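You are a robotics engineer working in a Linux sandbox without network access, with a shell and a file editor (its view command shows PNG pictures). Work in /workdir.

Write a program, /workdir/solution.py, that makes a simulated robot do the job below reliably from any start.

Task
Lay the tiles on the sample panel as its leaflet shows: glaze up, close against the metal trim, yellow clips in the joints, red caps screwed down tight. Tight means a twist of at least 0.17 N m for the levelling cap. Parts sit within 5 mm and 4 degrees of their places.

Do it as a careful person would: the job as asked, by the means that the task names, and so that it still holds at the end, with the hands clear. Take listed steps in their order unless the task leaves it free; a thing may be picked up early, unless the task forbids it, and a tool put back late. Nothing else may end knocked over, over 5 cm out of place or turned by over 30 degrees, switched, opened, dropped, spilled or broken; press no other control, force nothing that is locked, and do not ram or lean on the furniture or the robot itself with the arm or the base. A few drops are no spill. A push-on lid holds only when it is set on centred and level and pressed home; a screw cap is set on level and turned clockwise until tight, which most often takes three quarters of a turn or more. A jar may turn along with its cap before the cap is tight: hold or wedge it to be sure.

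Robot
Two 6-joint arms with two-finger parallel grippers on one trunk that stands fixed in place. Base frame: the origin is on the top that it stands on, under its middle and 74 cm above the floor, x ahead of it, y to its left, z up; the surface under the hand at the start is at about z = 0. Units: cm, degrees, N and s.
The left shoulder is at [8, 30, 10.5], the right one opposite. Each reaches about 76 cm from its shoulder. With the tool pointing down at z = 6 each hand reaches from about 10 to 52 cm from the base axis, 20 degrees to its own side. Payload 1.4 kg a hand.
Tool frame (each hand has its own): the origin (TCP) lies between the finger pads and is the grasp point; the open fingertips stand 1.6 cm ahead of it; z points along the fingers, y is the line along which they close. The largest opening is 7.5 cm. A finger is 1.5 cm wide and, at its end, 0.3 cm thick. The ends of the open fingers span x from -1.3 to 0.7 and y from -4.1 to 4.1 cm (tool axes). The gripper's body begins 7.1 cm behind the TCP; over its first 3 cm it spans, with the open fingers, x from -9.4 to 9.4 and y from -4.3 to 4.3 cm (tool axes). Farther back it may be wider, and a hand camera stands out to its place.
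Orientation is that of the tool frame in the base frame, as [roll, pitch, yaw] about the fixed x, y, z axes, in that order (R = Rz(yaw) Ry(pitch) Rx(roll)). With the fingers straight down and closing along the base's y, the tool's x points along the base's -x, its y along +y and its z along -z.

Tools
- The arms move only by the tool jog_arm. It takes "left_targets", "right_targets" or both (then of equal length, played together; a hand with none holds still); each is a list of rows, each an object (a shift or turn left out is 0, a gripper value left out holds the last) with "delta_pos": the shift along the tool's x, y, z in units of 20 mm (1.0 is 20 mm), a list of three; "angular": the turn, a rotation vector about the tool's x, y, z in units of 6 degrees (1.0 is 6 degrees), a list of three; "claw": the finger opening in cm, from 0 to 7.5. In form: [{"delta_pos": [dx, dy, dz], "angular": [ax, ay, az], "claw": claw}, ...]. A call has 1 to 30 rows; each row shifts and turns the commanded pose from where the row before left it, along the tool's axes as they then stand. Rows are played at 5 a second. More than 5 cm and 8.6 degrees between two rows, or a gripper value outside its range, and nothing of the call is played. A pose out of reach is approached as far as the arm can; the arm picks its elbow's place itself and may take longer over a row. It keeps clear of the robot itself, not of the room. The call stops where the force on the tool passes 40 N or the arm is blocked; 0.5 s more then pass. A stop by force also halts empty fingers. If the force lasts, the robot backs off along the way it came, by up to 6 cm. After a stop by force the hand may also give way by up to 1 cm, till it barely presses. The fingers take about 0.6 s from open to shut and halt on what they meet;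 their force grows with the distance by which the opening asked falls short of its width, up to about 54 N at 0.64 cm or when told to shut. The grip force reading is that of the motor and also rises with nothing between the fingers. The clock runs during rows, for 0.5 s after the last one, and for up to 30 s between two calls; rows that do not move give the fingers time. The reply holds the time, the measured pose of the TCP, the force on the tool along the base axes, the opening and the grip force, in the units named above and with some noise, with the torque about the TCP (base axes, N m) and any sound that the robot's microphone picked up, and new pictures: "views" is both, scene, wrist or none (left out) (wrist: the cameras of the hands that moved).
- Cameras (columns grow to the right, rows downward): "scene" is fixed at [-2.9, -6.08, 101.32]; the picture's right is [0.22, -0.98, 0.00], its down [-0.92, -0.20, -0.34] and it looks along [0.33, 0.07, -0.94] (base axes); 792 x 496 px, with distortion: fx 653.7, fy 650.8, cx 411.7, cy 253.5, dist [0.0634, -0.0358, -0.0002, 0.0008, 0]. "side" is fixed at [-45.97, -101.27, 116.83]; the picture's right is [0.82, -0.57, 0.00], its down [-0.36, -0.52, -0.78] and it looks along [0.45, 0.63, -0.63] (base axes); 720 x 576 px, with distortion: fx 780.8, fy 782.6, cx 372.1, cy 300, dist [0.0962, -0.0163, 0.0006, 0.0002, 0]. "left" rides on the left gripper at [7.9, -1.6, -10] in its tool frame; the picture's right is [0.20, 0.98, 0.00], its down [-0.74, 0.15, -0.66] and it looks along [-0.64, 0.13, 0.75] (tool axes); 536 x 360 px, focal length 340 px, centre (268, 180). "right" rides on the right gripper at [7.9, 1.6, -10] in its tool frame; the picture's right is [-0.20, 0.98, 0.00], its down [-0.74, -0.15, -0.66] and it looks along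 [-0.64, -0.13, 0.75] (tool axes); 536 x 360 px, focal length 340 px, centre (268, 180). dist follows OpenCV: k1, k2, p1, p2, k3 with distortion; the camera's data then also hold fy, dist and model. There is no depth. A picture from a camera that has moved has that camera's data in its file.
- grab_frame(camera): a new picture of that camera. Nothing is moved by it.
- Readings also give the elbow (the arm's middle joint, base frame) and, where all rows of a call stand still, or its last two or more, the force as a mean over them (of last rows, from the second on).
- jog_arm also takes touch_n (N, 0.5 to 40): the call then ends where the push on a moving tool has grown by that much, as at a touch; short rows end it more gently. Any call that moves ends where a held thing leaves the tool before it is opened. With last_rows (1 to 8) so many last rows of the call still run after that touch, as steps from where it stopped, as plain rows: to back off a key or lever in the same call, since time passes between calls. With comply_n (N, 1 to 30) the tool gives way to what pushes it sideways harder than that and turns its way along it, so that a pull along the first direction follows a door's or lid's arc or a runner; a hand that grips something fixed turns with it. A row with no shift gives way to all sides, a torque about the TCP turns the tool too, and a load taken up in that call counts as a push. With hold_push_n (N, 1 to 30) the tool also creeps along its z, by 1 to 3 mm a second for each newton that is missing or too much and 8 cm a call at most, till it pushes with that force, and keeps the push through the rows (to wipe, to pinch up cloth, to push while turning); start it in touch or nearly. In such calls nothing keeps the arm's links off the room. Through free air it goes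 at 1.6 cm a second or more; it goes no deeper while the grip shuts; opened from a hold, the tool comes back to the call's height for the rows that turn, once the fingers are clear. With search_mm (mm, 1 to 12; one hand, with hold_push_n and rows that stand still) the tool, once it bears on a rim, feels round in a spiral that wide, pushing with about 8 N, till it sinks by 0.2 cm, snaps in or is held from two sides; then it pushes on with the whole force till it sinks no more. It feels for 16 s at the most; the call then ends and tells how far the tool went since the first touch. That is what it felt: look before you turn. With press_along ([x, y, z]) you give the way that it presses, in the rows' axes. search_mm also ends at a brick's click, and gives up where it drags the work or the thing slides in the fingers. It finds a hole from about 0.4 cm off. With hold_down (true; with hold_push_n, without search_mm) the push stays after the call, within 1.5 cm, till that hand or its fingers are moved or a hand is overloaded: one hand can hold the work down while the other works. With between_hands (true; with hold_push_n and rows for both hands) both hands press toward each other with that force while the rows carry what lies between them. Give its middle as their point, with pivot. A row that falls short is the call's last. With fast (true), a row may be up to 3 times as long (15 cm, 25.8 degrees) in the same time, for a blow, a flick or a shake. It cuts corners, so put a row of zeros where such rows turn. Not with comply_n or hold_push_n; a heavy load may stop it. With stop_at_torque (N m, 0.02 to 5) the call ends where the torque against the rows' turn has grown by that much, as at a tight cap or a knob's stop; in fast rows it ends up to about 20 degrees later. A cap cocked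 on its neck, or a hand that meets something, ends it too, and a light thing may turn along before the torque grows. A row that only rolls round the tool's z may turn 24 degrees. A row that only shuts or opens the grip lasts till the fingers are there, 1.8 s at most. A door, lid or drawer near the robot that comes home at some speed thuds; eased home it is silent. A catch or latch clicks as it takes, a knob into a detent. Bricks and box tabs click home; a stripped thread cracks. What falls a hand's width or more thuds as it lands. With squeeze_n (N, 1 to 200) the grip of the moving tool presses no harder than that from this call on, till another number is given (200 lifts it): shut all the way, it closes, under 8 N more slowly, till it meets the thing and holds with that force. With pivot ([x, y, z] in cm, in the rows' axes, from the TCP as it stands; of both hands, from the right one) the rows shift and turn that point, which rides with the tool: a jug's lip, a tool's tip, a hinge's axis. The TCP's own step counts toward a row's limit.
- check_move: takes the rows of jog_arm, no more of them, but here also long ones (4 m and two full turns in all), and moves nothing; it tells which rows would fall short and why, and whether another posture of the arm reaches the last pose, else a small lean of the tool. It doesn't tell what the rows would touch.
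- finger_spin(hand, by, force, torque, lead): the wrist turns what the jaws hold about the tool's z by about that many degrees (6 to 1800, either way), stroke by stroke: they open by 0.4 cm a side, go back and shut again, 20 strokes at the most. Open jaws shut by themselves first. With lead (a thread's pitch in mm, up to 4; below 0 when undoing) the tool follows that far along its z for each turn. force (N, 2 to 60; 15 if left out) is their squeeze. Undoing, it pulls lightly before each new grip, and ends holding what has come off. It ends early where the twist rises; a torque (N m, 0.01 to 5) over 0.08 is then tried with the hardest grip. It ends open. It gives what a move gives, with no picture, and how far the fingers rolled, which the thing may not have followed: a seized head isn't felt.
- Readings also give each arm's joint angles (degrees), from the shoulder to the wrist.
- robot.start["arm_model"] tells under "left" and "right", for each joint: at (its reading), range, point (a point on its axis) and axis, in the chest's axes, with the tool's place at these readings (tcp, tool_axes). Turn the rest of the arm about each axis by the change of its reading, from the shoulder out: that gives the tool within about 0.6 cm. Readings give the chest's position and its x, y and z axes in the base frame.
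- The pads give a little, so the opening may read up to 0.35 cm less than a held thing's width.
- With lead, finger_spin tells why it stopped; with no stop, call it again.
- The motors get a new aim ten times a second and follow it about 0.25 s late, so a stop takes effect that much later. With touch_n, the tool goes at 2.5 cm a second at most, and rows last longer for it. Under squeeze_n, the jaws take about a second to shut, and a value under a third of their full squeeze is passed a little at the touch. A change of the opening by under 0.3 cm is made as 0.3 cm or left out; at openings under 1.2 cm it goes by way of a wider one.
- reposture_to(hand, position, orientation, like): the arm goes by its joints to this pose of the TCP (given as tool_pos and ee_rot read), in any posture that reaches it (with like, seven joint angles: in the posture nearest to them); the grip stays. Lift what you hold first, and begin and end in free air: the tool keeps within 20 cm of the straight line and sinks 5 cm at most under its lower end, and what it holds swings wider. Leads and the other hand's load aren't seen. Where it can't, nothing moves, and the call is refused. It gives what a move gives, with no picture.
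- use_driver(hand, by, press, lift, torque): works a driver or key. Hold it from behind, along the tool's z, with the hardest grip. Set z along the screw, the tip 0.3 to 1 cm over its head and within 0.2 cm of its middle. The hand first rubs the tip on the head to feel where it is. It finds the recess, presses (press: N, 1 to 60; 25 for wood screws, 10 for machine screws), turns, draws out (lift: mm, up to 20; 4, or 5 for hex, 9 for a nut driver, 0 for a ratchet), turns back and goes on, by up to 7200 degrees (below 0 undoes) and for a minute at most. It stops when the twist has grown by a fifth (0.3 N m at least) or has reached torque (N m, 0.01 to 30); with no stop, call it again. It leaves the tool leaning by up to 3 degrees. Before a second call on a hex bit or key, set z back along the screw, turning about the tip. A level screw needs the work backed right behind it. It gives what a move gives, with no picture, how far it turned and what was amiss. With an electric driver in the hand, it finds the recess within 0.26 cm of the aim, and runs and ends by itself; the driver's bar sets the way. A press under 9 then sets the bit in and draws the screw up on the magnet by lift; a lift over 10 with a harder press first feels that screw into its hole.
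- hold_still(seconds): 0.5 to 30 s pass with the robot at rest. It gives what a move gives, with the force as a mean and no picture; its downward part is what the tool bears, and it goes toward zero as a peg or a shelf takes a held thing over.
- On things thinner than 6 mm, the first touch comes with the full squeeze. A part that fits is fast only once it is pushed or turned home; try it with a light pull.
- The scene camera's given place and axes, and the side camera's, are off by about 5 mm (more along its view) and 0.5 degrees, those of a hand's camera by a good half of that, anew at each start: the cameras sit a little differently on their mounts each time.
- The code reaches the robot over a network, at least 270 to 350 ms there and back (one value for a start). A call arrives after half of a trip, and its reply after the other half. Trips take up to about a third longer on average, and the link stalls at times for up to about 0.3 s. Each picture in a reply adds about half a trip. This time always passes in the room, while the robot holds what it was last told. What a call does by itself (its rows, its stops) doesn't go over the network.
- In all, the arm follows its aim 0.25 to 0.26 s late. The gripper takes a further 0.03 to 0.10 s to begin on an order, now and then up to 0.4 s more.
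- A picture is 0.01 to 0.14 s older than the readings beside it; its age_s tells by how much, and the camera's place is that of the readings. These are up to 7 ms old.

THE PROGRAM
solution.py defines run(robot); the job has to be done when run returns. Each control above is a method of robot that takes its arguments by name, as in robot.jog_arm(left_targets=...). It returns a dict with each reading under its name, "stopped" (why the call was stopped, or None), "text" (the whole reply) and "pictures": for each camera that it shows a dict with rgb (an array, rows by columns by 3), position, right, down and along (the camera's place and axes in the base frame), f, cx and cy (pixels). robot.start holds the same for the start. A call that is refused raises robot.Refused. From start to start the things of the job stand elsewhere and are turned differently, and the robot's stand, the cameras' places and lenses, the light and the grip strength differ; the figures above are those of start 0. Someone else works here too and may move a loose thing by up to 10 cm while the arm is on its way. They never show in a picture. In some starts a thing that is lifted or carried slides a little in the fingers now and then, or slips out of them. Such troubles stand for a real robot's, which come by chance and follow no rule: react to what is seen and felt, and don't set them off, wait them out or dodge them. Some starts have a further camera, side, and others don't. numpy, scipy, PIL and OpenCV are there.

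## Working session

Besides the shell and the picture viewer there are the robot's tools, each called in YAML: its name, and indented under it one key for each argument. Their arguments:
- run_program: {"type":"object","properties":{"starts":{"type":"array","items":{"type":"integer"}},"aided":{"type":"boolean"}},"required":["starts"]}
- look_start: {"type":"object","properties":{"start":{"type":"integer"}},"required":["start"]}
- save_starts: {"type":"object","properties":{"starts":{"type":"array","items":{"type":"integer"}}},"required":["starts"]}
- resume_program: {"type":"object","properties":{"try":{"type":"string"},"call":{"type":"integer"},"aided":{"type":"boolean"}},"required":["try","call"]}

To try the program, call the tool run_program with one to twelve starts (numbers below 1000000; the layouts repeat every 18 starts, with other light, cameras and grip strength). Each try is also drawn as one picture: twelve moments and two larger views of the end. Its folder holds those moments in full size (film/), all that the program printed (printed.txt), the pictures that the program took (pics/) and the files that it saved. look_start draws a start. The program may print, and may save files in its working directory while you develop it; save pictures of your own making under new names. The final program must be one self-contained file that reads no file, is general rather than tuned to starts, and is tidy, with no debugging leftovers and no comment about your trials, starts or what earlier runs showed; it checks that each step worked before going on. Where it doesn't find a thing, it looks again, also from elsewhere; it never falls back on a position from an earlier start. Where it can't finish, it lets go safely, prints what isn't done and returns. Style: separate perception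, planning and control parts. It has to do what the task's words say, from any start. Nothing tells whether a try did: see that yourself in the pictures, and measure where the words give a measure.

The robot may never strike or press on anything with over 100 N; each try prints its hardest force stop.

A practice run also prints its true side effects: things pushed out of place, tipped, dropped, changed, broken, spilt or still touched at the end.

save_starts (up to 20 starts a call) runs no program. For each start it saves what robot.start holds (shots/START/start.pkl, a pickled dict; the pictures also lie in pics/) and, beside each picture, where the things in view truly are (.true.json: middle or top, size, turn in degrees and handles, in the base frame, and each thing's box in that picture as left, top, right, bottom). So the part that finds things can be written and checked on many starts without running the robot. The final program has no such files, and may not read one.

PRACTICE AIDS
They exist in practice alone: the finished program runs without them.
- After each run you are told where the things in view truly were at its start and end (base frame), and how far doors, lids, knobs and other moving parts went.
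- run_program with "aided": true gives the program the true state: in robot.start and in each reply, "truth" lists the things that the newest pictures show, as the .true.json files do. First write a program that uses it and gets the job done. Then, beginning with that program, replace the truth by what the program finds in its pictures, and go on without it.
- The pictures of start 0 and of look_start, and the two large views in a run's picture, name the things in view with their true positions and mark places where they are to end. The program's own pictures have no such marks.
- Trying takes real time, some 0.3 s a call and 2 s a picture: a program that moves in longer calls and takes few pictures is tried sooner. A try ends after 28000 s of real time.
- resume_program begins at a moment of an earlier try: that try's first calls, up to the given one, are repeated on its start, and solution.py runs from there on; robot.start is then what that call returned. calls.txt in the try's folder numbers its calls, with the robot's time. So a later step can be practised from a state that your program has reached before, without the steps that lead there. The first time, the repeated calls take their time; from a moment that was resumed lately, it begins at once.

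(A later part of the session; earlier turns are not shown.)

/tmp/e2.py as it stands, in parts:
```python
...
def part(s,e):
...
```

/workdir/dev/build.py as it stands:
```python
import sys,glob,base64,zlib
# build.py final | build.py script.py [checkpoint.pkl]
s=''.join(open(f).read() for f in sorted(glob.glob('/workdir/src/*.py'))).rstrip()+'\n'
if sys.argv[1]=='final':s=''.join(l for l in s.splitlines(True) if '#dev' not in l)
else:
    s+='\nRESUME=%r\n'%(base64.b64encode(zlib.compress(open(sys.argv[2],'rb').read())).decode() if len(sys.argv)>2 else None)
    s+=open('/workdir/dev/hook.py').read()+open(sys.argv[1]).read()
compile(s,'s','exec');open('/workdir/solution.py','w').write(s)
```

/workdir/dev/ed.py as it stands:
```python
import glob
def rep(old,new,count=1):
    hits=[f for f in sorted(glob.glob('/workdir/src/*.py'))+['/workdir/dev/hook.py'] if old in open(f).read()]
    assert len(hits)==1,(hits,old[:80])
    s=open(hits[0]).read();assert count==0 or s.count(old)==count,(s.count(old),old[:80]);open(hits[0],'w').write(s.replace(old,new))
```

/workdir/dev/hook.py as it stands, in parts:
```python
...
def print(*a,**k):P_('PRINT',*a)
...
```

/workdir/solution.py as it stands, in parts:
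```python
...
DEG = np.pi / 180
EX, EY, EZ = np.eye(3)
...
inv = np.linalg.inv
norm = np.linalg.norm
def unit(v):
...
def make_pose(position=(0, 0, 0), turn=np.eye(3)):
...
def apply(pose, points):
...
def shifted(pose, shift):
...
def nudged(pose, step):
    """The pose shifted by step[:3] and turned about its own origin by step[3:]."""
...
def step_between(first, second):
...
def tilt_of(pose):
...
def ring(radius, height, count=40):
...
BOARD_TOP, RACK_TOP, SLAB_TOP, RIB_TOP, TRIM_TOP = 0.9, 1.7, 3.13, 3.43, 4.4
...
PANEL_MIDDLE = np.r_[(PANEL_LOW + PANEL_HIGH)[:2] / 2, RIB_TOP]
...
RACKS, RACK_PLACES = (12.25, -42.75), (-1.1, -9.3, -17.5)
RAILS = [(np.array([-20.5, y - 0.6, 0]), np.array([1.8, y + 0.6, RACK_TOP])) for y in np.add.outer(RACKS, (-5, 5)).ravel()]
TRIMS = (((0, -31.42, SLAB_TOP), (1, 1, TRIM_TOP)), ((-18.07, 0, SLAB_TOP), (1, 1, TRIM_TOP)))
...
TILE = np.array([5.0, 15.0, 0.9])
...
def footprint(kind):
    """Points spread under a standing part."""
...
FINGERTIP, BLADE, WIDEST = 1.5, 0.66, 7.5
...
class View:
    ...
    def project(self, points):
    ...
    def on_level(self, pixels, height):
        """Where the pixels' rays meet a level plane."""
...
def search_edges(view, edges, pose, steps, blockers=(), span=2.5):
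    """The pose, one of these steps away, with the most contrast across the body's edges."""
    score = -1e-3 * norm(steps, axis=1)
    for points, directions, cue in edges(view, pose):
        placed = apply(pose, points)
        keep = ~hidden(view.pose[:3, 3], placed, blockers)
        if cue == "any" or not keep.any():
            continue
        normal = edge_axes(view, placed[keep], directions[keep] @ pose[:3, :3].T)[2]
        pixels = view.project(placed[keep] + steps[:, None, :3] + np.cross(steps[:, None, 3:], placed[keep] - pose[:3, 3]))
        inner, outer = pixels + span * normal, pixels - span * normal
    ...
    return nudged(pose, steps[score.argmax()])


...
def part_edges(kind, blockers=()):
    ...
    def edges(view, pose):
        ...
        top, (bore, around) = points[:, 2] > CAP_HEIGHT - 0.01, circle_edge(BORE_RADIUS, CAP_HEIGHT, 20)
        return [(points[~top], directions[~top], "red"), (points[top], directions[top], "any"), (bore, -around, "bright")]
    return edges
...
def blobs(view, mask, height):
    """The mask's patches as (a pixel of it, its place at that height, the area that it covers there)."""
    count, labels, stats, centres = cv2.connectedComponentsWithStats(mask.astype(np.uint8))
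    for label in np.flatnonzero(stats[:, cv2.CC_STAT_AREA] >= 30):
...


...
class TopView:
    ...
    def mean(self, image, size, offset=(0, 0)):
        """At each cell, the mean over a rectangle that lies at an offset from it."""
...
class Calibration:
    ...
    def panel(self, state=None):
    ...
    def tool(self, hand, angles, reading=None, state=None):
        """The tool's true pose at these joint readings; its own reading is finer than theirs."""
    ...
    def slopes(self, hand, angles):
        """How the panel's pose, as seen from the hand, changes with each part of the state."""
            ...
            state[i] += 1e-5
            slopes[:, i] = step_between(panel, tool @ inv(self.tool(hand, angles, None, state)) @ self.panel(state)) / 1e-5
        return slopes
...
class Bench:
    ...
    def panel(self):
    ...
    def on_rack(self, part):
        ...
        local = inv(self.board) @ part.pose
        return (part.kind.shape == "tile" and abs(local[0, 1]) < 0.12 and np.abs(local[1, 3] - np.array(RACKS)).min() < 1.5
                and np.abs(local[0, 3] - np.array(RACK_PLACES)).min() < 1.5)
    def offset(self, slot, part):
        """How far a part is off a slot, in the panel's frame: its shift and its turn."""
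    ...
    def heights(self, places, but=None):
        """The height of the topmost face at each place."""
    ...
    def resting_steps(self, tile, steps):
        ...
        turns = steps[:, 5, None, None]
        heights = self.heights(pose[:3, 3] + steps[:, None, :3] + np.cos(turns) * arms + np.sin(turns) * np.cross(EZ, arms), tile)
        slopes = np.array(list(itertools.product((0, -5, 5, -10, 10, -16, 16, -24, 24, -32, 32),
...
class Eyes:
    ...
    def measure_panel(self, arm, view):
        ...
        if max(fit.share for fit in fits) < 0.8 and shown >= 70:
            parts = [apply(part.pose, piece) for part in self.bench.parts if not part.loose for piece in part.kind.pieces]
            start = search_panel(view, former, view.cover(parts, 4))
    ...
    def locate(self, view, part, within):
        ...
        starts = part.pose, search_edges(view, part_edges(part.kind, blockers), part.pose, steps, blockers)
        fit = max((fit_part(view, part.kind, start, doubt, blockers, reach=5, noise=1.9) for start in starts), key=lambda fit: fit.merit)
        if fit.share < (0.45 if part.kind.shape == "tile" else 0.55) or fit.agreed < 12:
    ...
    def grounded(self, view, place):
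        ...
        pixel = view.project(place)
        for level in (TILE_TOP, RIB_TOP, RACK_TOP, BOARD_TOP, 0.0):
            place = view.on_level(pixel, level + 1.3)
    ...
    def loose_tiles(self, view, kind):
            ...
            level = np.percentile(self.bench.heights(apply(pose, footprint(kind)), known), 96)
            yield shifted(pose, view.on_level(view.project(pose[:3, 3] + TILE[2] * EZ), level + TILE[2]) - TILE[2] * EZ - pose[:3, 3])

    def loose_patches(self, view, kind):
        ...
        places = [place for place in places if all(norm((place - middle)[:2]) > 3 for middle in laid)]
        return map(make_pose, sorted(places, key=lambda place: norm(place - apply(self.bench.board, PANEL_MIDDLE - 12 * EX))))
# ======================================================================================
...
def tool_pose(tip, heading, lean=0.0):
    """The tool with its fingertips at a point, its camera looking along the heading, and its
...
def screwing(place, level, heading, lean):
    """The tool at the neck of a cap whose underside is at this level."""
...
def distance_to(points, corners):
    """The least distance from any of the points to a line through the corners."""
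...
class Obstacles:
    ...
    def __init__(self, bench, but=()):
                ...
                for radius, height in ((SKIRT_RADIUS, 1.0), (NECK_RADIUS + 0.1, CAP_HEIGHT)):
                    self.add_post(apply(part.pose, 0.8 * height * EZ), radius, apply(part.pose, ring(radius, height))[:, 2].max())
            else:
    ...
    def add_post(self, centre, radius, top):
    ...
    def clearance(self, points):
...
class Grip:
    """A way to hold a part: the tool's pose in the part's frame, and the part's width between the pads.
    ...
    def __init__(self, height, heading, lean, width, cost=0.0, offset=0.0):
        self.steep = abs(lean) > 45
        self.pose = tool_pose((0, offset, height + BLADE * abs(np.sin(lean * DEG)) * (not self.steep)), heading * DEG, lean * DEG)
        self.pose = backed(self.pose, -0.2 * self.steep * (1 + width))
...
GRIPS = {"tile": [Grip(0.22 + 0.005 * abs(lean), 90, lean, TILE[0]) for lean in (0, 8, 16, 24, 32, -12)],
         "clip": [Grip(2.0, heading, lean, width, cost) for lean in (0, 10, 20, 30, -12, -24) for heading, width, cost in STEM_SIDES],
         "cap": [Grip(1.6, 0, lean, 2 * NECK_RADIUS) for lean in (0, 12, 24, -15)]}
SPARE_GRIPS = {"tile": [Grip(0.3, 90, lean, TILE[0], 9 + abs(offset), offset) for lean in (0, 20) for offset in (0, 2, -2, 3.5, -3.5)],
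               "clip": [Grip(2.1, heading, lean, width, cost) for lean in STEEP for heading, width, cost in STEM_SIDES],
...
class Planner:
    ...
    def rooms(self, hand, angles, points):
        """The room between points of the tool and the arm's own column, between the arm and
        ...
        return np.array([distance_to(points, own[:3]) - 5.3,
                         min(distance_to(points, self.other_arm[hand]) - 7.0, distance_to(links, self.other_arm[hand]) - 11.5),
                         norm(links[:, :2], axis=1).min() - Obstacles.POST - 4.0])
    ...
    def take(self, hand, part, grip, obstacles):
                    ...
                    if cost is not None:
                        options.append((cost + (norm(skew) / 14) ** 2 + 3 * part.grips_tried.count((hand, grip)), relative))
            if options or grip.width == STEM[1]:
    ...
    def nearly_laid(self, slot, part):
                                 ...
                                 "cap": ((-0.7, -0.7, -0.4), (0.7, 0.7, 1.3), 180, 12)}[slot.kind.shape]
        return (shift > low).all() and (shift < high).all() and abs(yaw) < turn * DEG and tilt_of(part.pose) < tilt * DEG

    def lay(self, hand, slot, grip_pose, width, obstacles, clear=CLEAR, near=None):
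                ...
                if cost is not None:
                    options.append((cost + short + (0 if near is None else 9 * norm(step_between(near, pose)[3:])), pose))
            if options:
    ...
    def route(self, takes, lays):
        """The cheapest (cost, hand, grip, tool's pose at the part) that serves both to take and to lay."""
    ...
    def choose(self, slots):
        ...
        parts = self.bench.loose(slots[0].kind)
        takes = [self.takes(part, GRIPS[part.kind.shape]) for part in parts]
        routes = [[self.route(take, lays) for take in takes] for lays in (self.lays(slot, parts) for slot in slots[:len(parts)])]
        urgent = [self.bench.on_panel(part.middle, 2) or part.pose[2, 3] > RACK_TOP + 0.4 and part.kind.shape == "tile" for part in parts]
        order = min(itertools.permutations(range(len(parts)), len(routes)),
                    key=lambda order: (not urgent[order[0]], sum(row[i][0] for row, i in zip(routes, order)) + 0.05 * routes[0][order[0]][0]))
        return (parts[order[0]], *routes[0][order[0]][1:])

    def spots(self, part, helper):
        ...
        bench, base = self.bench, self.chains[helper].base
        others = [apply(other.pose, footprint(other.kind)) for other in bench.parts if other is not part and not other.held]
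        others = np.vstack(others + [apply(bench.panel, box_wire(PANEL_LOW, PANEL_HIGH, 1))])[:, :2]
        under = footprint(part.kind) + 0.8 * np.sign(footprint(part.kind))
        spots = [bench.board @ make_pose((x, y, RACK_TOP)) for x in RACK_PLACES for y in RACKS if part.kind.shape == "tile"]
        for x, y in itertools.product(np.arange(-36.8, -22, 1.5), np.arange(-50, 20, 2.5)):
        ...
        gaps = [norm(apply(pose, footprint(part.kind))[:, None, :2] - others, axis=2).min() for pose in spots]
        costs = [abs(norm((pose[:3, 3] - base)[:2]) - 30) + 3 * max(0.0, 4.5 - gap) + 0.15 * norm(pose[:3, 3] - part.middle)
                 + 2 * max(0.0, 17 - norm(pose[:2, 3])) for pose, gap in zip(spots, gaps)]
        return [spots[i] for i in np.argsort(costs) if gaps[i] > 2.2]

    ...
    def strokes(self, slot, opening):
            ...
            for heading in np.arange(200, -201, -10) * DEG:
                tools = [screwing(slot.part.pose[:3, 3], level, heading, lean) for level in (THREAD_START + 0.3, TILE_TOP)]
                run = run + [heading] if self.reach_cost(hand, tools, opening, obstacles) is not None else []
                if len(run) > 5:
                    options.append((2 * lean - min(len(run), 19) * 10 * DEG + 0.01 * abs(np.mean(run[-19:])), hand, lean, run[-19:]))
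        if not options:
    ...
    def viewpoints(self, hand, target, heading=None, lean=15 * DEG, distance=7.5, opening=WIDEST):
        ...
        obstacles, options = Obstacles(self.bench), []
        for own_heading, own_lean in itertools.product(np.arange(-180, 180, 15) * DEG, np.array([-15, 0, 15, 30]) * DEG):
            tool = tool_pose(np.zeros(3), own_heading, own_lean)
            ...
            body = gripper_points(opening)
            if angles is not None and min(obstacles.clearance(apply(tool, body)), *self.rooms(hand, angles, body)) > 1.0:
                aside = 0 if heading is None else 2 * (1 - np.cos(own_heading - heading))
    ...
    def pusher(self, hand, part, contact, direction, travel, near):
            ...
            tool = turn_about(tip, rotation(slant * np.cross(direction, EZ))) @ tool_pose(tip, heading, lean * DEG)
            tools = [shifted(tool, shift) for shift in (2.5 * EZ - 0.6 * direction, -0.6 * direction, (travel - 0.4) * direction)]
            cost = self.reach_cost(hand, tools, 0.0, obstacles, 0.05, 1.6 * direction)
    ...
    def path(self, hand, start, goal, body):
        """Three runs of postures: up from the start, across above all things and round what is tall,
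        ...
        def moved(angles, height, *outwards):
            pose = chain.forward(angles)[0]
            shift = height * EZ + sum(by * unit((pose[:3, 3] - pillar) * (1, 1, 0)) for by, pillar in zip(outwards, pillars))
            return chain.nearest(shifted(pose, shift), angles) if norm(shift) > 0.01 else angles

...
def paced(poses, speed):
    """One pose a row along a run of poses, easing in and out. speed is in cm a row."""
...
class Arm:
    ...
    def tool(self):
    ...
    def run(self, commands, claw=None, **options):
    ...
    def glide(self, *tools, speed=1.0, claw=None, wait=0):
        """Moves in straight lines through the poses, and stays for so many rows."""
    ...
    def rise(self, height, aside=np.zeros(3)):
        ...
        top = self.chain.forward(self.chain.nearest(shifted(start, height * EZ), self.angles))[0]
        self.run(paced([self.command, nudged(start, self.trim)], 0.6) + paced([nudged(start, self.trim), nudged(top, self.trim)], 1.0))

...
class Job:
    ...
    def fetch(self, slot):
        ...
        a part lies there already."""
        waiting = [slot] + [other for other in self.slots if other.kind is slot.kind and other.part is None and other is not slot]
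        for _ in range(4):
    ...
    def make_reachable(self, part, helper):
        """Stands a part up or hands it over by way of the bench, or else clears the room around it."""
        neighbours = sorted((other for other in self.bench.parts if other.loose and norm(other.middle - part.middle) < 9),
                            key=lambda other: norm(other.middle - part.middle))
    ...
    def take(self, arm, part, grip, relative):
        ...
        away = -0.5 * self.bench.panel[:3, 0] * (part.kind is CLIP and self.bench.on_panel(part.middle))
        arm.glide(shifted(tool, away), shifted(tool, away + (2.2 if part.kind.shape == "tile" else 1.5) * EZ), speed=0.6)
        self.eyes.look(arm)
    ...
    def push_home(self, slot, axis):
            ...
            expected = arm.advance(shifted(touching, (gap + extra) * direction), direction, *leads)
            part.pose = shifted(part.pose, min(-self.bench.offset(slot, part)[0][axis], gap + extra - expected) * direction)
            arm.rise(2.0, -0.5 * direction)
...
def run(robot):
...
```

```bash
cd /workdir && cp solution.py /tmp/before_wrap.py && python - <<'E'
import sys; sys.path.insert(0,'/workdir/dev')
from ed import rep
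def wrap(head,tail,indent):
    rep(head+' '+tail, head+'\n'+' '*indent+tail)
wrap("np.array([1.8, y + 0.6, RACK_TOP]))","for y in np.add.outer(RACKS",9)
wrap("pixels = view.project(placed[keep] + steps[:, None, :3]","+ np.cross(steps[:, None, 3:]",30)
wrap('(points[top], directions[top], "any"),','(bore, -around, "bright")]',16)
rep("slopes[:, i] = step_between(panel, tool @ inv(self.tool(hand, angles, None, state)) @ self.panel(state)) / 1e-5",
    "seen = tool @ inv(self.tool(hand, angles, None, state)) @ self.panel(state)\n            slopes[:, i] = step_between(panel, seen) / 1e-5")
wrap('abs(local[0, 1]) < 0.12','and np.abs(local[1, 3] - np.array(RACKS))',16)
rep("heights = self.heights(pose[:3, 3] + steps[:, None, :3] + np.cos(turns) * arms + np.sin(turns) * np.cross(EZ, arms), tile)",
    "places = pose[:3, 3] + steps[:, None, :3] + np.cos(turns) * arms + np.sin(turns) * np.cross(EZ, arms)\n        heights = self.heights(places, tile)")
wrap("parts = [apply(part.pose, piece) for part in self.bench.parts if not part.loose","for piece in part.kind.pieces]",21)
wrap("reach=5, noise=1.9) for start in starts),","key=lambda fit: fit.merit)",18)
rep("yield shifted(pose, view.on_level(view.project(pose[:3, 3] + TILE[2] * EZ), level + TILE[2]) - TILE[2] * EZ - pose[:3, 3])",
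    "glaze = view.on_level(view.project(pose[:3, 3] + TILE[2] * EZ), level + TILE[2])\n            yield make_pose(glaze - TILE[2] * EZ, pose[:3, :3])")
rep("return map(make_pose, sorted(places, key=lambda place: norm(place - apply(self.bench.board, PANEL_MIDDLE - 12 * EX))))",
    "in_front = apply(self.bench.board, PANEL_MIDDLE - 12 * EX)\n        return map(make_pose, sorted(places, key=lambda place: norm(place - in_front)))")
wrap("self.add_post(apply(part.pose, 0.8 * height * EZ), radius,","apply(part.pose, ring(radius, height))",34)
rep("self.pose = tool_pose((0, offset, height + BLADE * abs(np.sin(lean * DEG)) * (not self.steep)), heading * DEG, lean * DEG)",
    "tip = 0, offset, height + BLADE * abs(np.sin(lean * DEG)) * (not self.steep)\n        self.pose = tool_pose(tip, heading * DEG, lean * DEG)")
wrap('"clip": [Grip(2.0, heading, lean, width, cost)','for lean in (0, 10, 20, 30, -12, -24)',18)
wrap("9 + abs(offset), offset)","for lean in (0, 20)",24)
wrap("min(distance_to(points, self.other_arm[hand]) - 7.0,","distance_to(links, self.other_arm[hand])",29)
rep("options.append((cost + (norm(skew) / 14) ** 2 + 3 * part.grips_tried.count((hand, grip)), relative))",
    "tried = part.grips_tried.count((hand, grip))\n                        options.append((cost + (norm(skew) / 14) ** 2 + 3 * tried, relative))")
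rep("return (shift > low).all() and (shift < high).all() and abs(yaw) < turn * DEG and tilt_of(part.pose) < tilt * DEG",
    "return ((shift > low) & (shift < high)).all() and abs(yaw) < turn * DEG and tilt_of(part.pose) < tilt * DEG")
rep("options.append((cost + short + (0 if near is None else 9 * norm(step_between(near, pose)[3:])), pose))",
    "turned = 0 if near is None else norm(step_between(near, pose)[3:])\n                    options.append((cost + short + 9 * turned, pose))")
wrap("routes = [[self.route(take, lays) for take in takes]","for lays in (self.lays",18)
wrap('''part.pose[2, 3] > RACK_TOP + 0.4 and part.kind.shape == "tile"''',"for part in parts]",18)
rep('''        order = min(itertools.permutations(range(len(parts)), len(routes)),
                    key=lambda order: (not urgent[order[0]], sum(row[i][0] for row, i in zip(routes, order)) + 0.05 * routes[0][order[0]][0]))
        return (parts[order[0]], *routes[0][order[0]][1:])''','''
        def rank(order):
            costs = [row[i][0] for row, i in zip(routes, order)]
            return not urgent[order[0]], sum(costs) + 0.05 * costs[0]

        first = min(itertools.permutations(range(len(parts)), len(routes)), key=rank)[0]
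        return (parts[first], *routes[0][first][1:])''')
wrap("others = [apply(other.pose, footprint(other.kind))","for other in bench.parts if other is not part",18)
wrap("spots = [bench.board @ make_pose((x, y, RACK_TOP))","for x in RACK_PLACES",17)
rep('''3 * max(0.0, 4.5 - gap) + 0.15 * norm(pose[:3, 3] - part.middle)
                 + 2 * max(0.0, 17 - norm(pose[:2, 3])) for pose, gap in zip(spots, gaps)]''','''3 * max(0.0, 4.5 - gap)
                 + 0.15 * norm(pose[:3, 3] - part.middle) + 2 * max(0.0, 17 - norm(pose[:2, 3]))
                 for pose, gap in zip(spots, gaps)]''')
wrap("tools = [screwing(slot.part.pose[:3, 3], level, heading, lean)","for level in",25)
rep("options.append((2 * lean - min(len(run), 19) * 10 * DEG + 0.01 * abs(np.mean(run[-19:])), hand, lean, run[-19:]))",
    "stroke = run[-19:]\n                    cost = 2 * lean - len(stroke) * 10 * DEG + 0.01 * abs(np.mean(stroke))\n                    options.append((cost, hand, lean, stroke))")
rep("for own_heading, own_lean in itertools.product(np.arange(-180, 180, 15) * DEG, np.array([-15, 0, 15, 30]) * DEG):",
    "headings, leans = np.arange(-180, 180, 15) * DEG, np.array([-15, 0, 15, 30]) * DEG\n        for own_heading, own_lean in itertools.product(headings, leans):")
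rep("if angles is not None and min(obstacles.clearance(apply(tool, body)), *self.rooms(hand, angles, body)) > 1.0:",
    "if angles is not None and min(obstacles.clearance(apply(tool, body)), *self.rooms(hand, angles, body)) > 1:")
wrap("tools = [shifted(tool, shift)","for shift in (2.5 * EZ - 0.6 * direction",21)
rep('''shift = height * EZ + sum(by * unit((pose[:3, 3] - pillar) * (1, 1, 0)) for by, pillar in zip(outwards, pillars))''',
    '''shift = height * EZ + sum(by * unit((pose[:3, 3] - pillar) * (1, 1, 0))
                                      for by, pillar in zip(outwards, pillars))''')
rep("self.run(paced([self.command, nudged(start, self.trim)], 0.6) + paced([nudged(start, self.trim), nudged(top, self.trim)], 1.0))",
    "start, top = nudged(start, self.trim), nudged(top, self.trim)\n        self.run(paced([self.command, start], 0.6) + paced([start, top], 1.0))")
wrap("waiting = [slot] + [other for other in self.slots","if other.kind is slot.kind",28)
wrap("neighbours = sorted((other for other in self.bench.parts","if other.loose and norm",29)
rep('''arm.glide(shifted(tool, away), shifted(tool, away + (2.2 if part.kind.shape == "tile" else 1.5) * EZ), speed=0.6)''',
    '''lift = (2.2 if part.kind.shape == "tile" else 1.5) * EZ
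        arm.glide(shifted(tool, away), shifted(tool, away + lift), speed=0.6)''')
rep("part.pose = shifted(part.pose, min(-self.bench.offset(slot, part)[0][axis], gap + extra - expected) * direction)",
    "moved = min(-self.bench.offset(slot, part)[0][axis], gap + extra - expected)\n            part.pose = shifted(part.pose, moved * direction)")
rep("count, labels, stats, centres = cv2","_, labels, stats, centres = cv2")
E
python dev/build.py final; awk 'length>120 {print FILENAME":"FNR": "$0}' solution.py; diff <(python -c "import ast;print(ast.unparse(ast.parse(open('/tmp/before_wrap.py').read())))") <(python -c "import ast;print(ast.unparse(ast.parse(open('/workdir/solution.py').read())))")
```

```text
657c657
<     count, labels, stats, centres = cv2.connectedComponentsWithStats(mask.astype(np.uint8))
---
>     _, labels, stats, centres = cv2.connectedComponentsWithStats(mask.astype(np.uint8))
838c838,839
<             slopes[:, i] = step_between(panel, tool @ inv(self.tool(hand, angles, None, state)) @ self.panel(state)) / 1e-05
---
>             seen = tool @ inv(self.tool(hand, angles, None, state)) @ self.panel(state)
>             slopes[:, i] = step_between(panel, seen) / 1e-05
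935c936,937
<         heights = self.heights(pose[:3, 3] + steps[:, None, :3] + np.cos(turns) * arms + np.sin(turns) * np.cross(EZ, arms), tile)
---
>         places = pose[:3, 3] + steps[:, None, :3] + np.cos(turns) * arms + np.sin(turns) * np.cross(EZ, arms)
>         heights = self.heights(places, tile)
1192c1194,1195
<             yield shifted(pose, view.on_level(view.project(pose[:3, 3] + TILE[2] * EZ), level + TILE[2]) - TILE[2] * EZ - pose[:3, 3])
---
>             glaze = view.on_level(view.project(pose[:3, 3] + TILE[2] * EZ), level + TILE[2])
>             yield make_pose(glaze - TILE[2] * EZ, pose[:3, :3])
1198c1201,1202
<         return map(make_pose, sorted(places, key=lambda place: norm(place - apply(self.bench.board, PANEL_MIDDLE - 12 * EX))))
---
>         in_front = apply(self.bench.board, PANEL_MIDDLE - 12 * EX)
>         return map(make_pose, sorted(places, key=lambda place: norm(place - in_front)))
1304c1308,1309
<         self.pose = tool_pose((0, offset, height + BLADE * abs(np.sin(lean * DEG)) * (not self.steep)), heading * DEG, lean * DEG)
---
>         tip = (0, offset, height + BLADE * abs(np.sin(lean * DEG)) * (not self.steep))
>         self.pose = tool_pose(tip, heading * DEG, lean * DEG)
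1376c1381,1382
<                         options.append((cost + (norm(skew) / 14) ** 2 + 3 * part.grips_tried.count((hand, grip)), relative))
---
>                         tried = part.grips_tried.count((hand, grip))
>                         options.append((cost + (norm(skew) / 14) ** 2 + 3 * tried, relative))
1386c1392
<         return (shift > low).all() and (shift < high).all() and (abs(yaw) < turn * DEG) and (tilt_of(part.pose) < tilt * DEG)
---
>         return ((shift > low) & (shift < high)).all() and abs(yaw) < turn * DEG and (tilt_of(part.pose) < tilt * DEG)
1400c1406,1407
<                     options.append((cost + short + (0 if near is None else 9 * norm(step_between(near, pose)[3:])), pose))
---
>                     turned = 0 if near is None else norm(step_between(near, pose)[3:])
>                     options.append((cost + short + 9 * turned, pose))
1427,1428c1434,1439
<         order = min(itertools.permutations(range(len(parts)), len(routes)), key=lambda order: (not urgent[order[0]], sum((row[i][0] for row, i in zip(routes, order))) + 0.05 * routes[0][order[0]][0]))
<         return (parts[order[0]], *routes[0][order[0]][1:])
---
> 
>         def rank(order):
>             costs = [row[i][0] for row, i in zip(routes, order)]
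>             return (not urgent[order[0]], sum(costs) + 0.05 * costs[0])
>         first = min(itertools.permutations(range(len(parts)), len(routes)), key=rank)[0]
>         return (parts[first], *routes[0][first][1:])
1491c1502,1504
<                     options.append((2 * lean - min(len(run), 19) * 10 * DEG + 0.01 * abs(np.mean(run[-19:])), hand, lean, run[-19:]))
---
>                     stroke = run[-19:]
>                     cost = 2 * lean - len(stroke) * 10 * DEG + 0.01 * abs(np.mean(stroke))
>                     options.append((cost, hand, lean, stroke))
1499c1512,1513
<         for own_heading, own_lean in itertools.product(np.arange(-180, 180, 15) * DEG, np.array([-15, 0, 15, 30]) * DEG):
---
>         headings, leans = (np.arange(-180, 180, 15) * DEG, np.array([-15, 0, 15, 30]) * DEG)
>         for own_heading, own_lean in itertools.product(headings, leans):
1504c1518
<             if angles is not None and min(obstacles.clearance(apply(tool, body)), *self.rooms(hand, angles, body)) > 1.0:
---
>             if angles is not None and min(obstacles.clearance(apply(tool, body)), *self.rooms(hand, angles, body)) > 1:
1697c1711,1712
<         self.run(paced([self.command, nudged(start, self.trim)], 0.6) + paced([nudged(start, self.trim), nudged(top, self.trim)], 1.0))
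---
>         start, top = (nudged(start, self.trim), nudged(top, self.trim))
>         self.run(paced([self.command, start], 0.6) + paced([start, top], 1.0))
2041c2056,2057
<         arm.glide(shifted(tool, away), shifted(tool, away + (2.2 if part.kind.shape == 'tile' else 1.5) * EZ), speed=0.6)
---
>         lift = (2.2 if part.kind.shape == 'tile' else 1.5) * EZ
>         arm.glide(shifted(tool, away), shifted(tool, away + lift), speed=0.6)
2170c2186,2187
<             part.pose = shifted(part.pose, min(-self.bench.offset(slot, part)[0][axis], gap + extra - expected) * direction)
---
>             moved = min(-self.bench.offset(slot, part)[0][axis], gap + extra - expected)
>             part.pose = shifted(part.pose, moved * direction)
```

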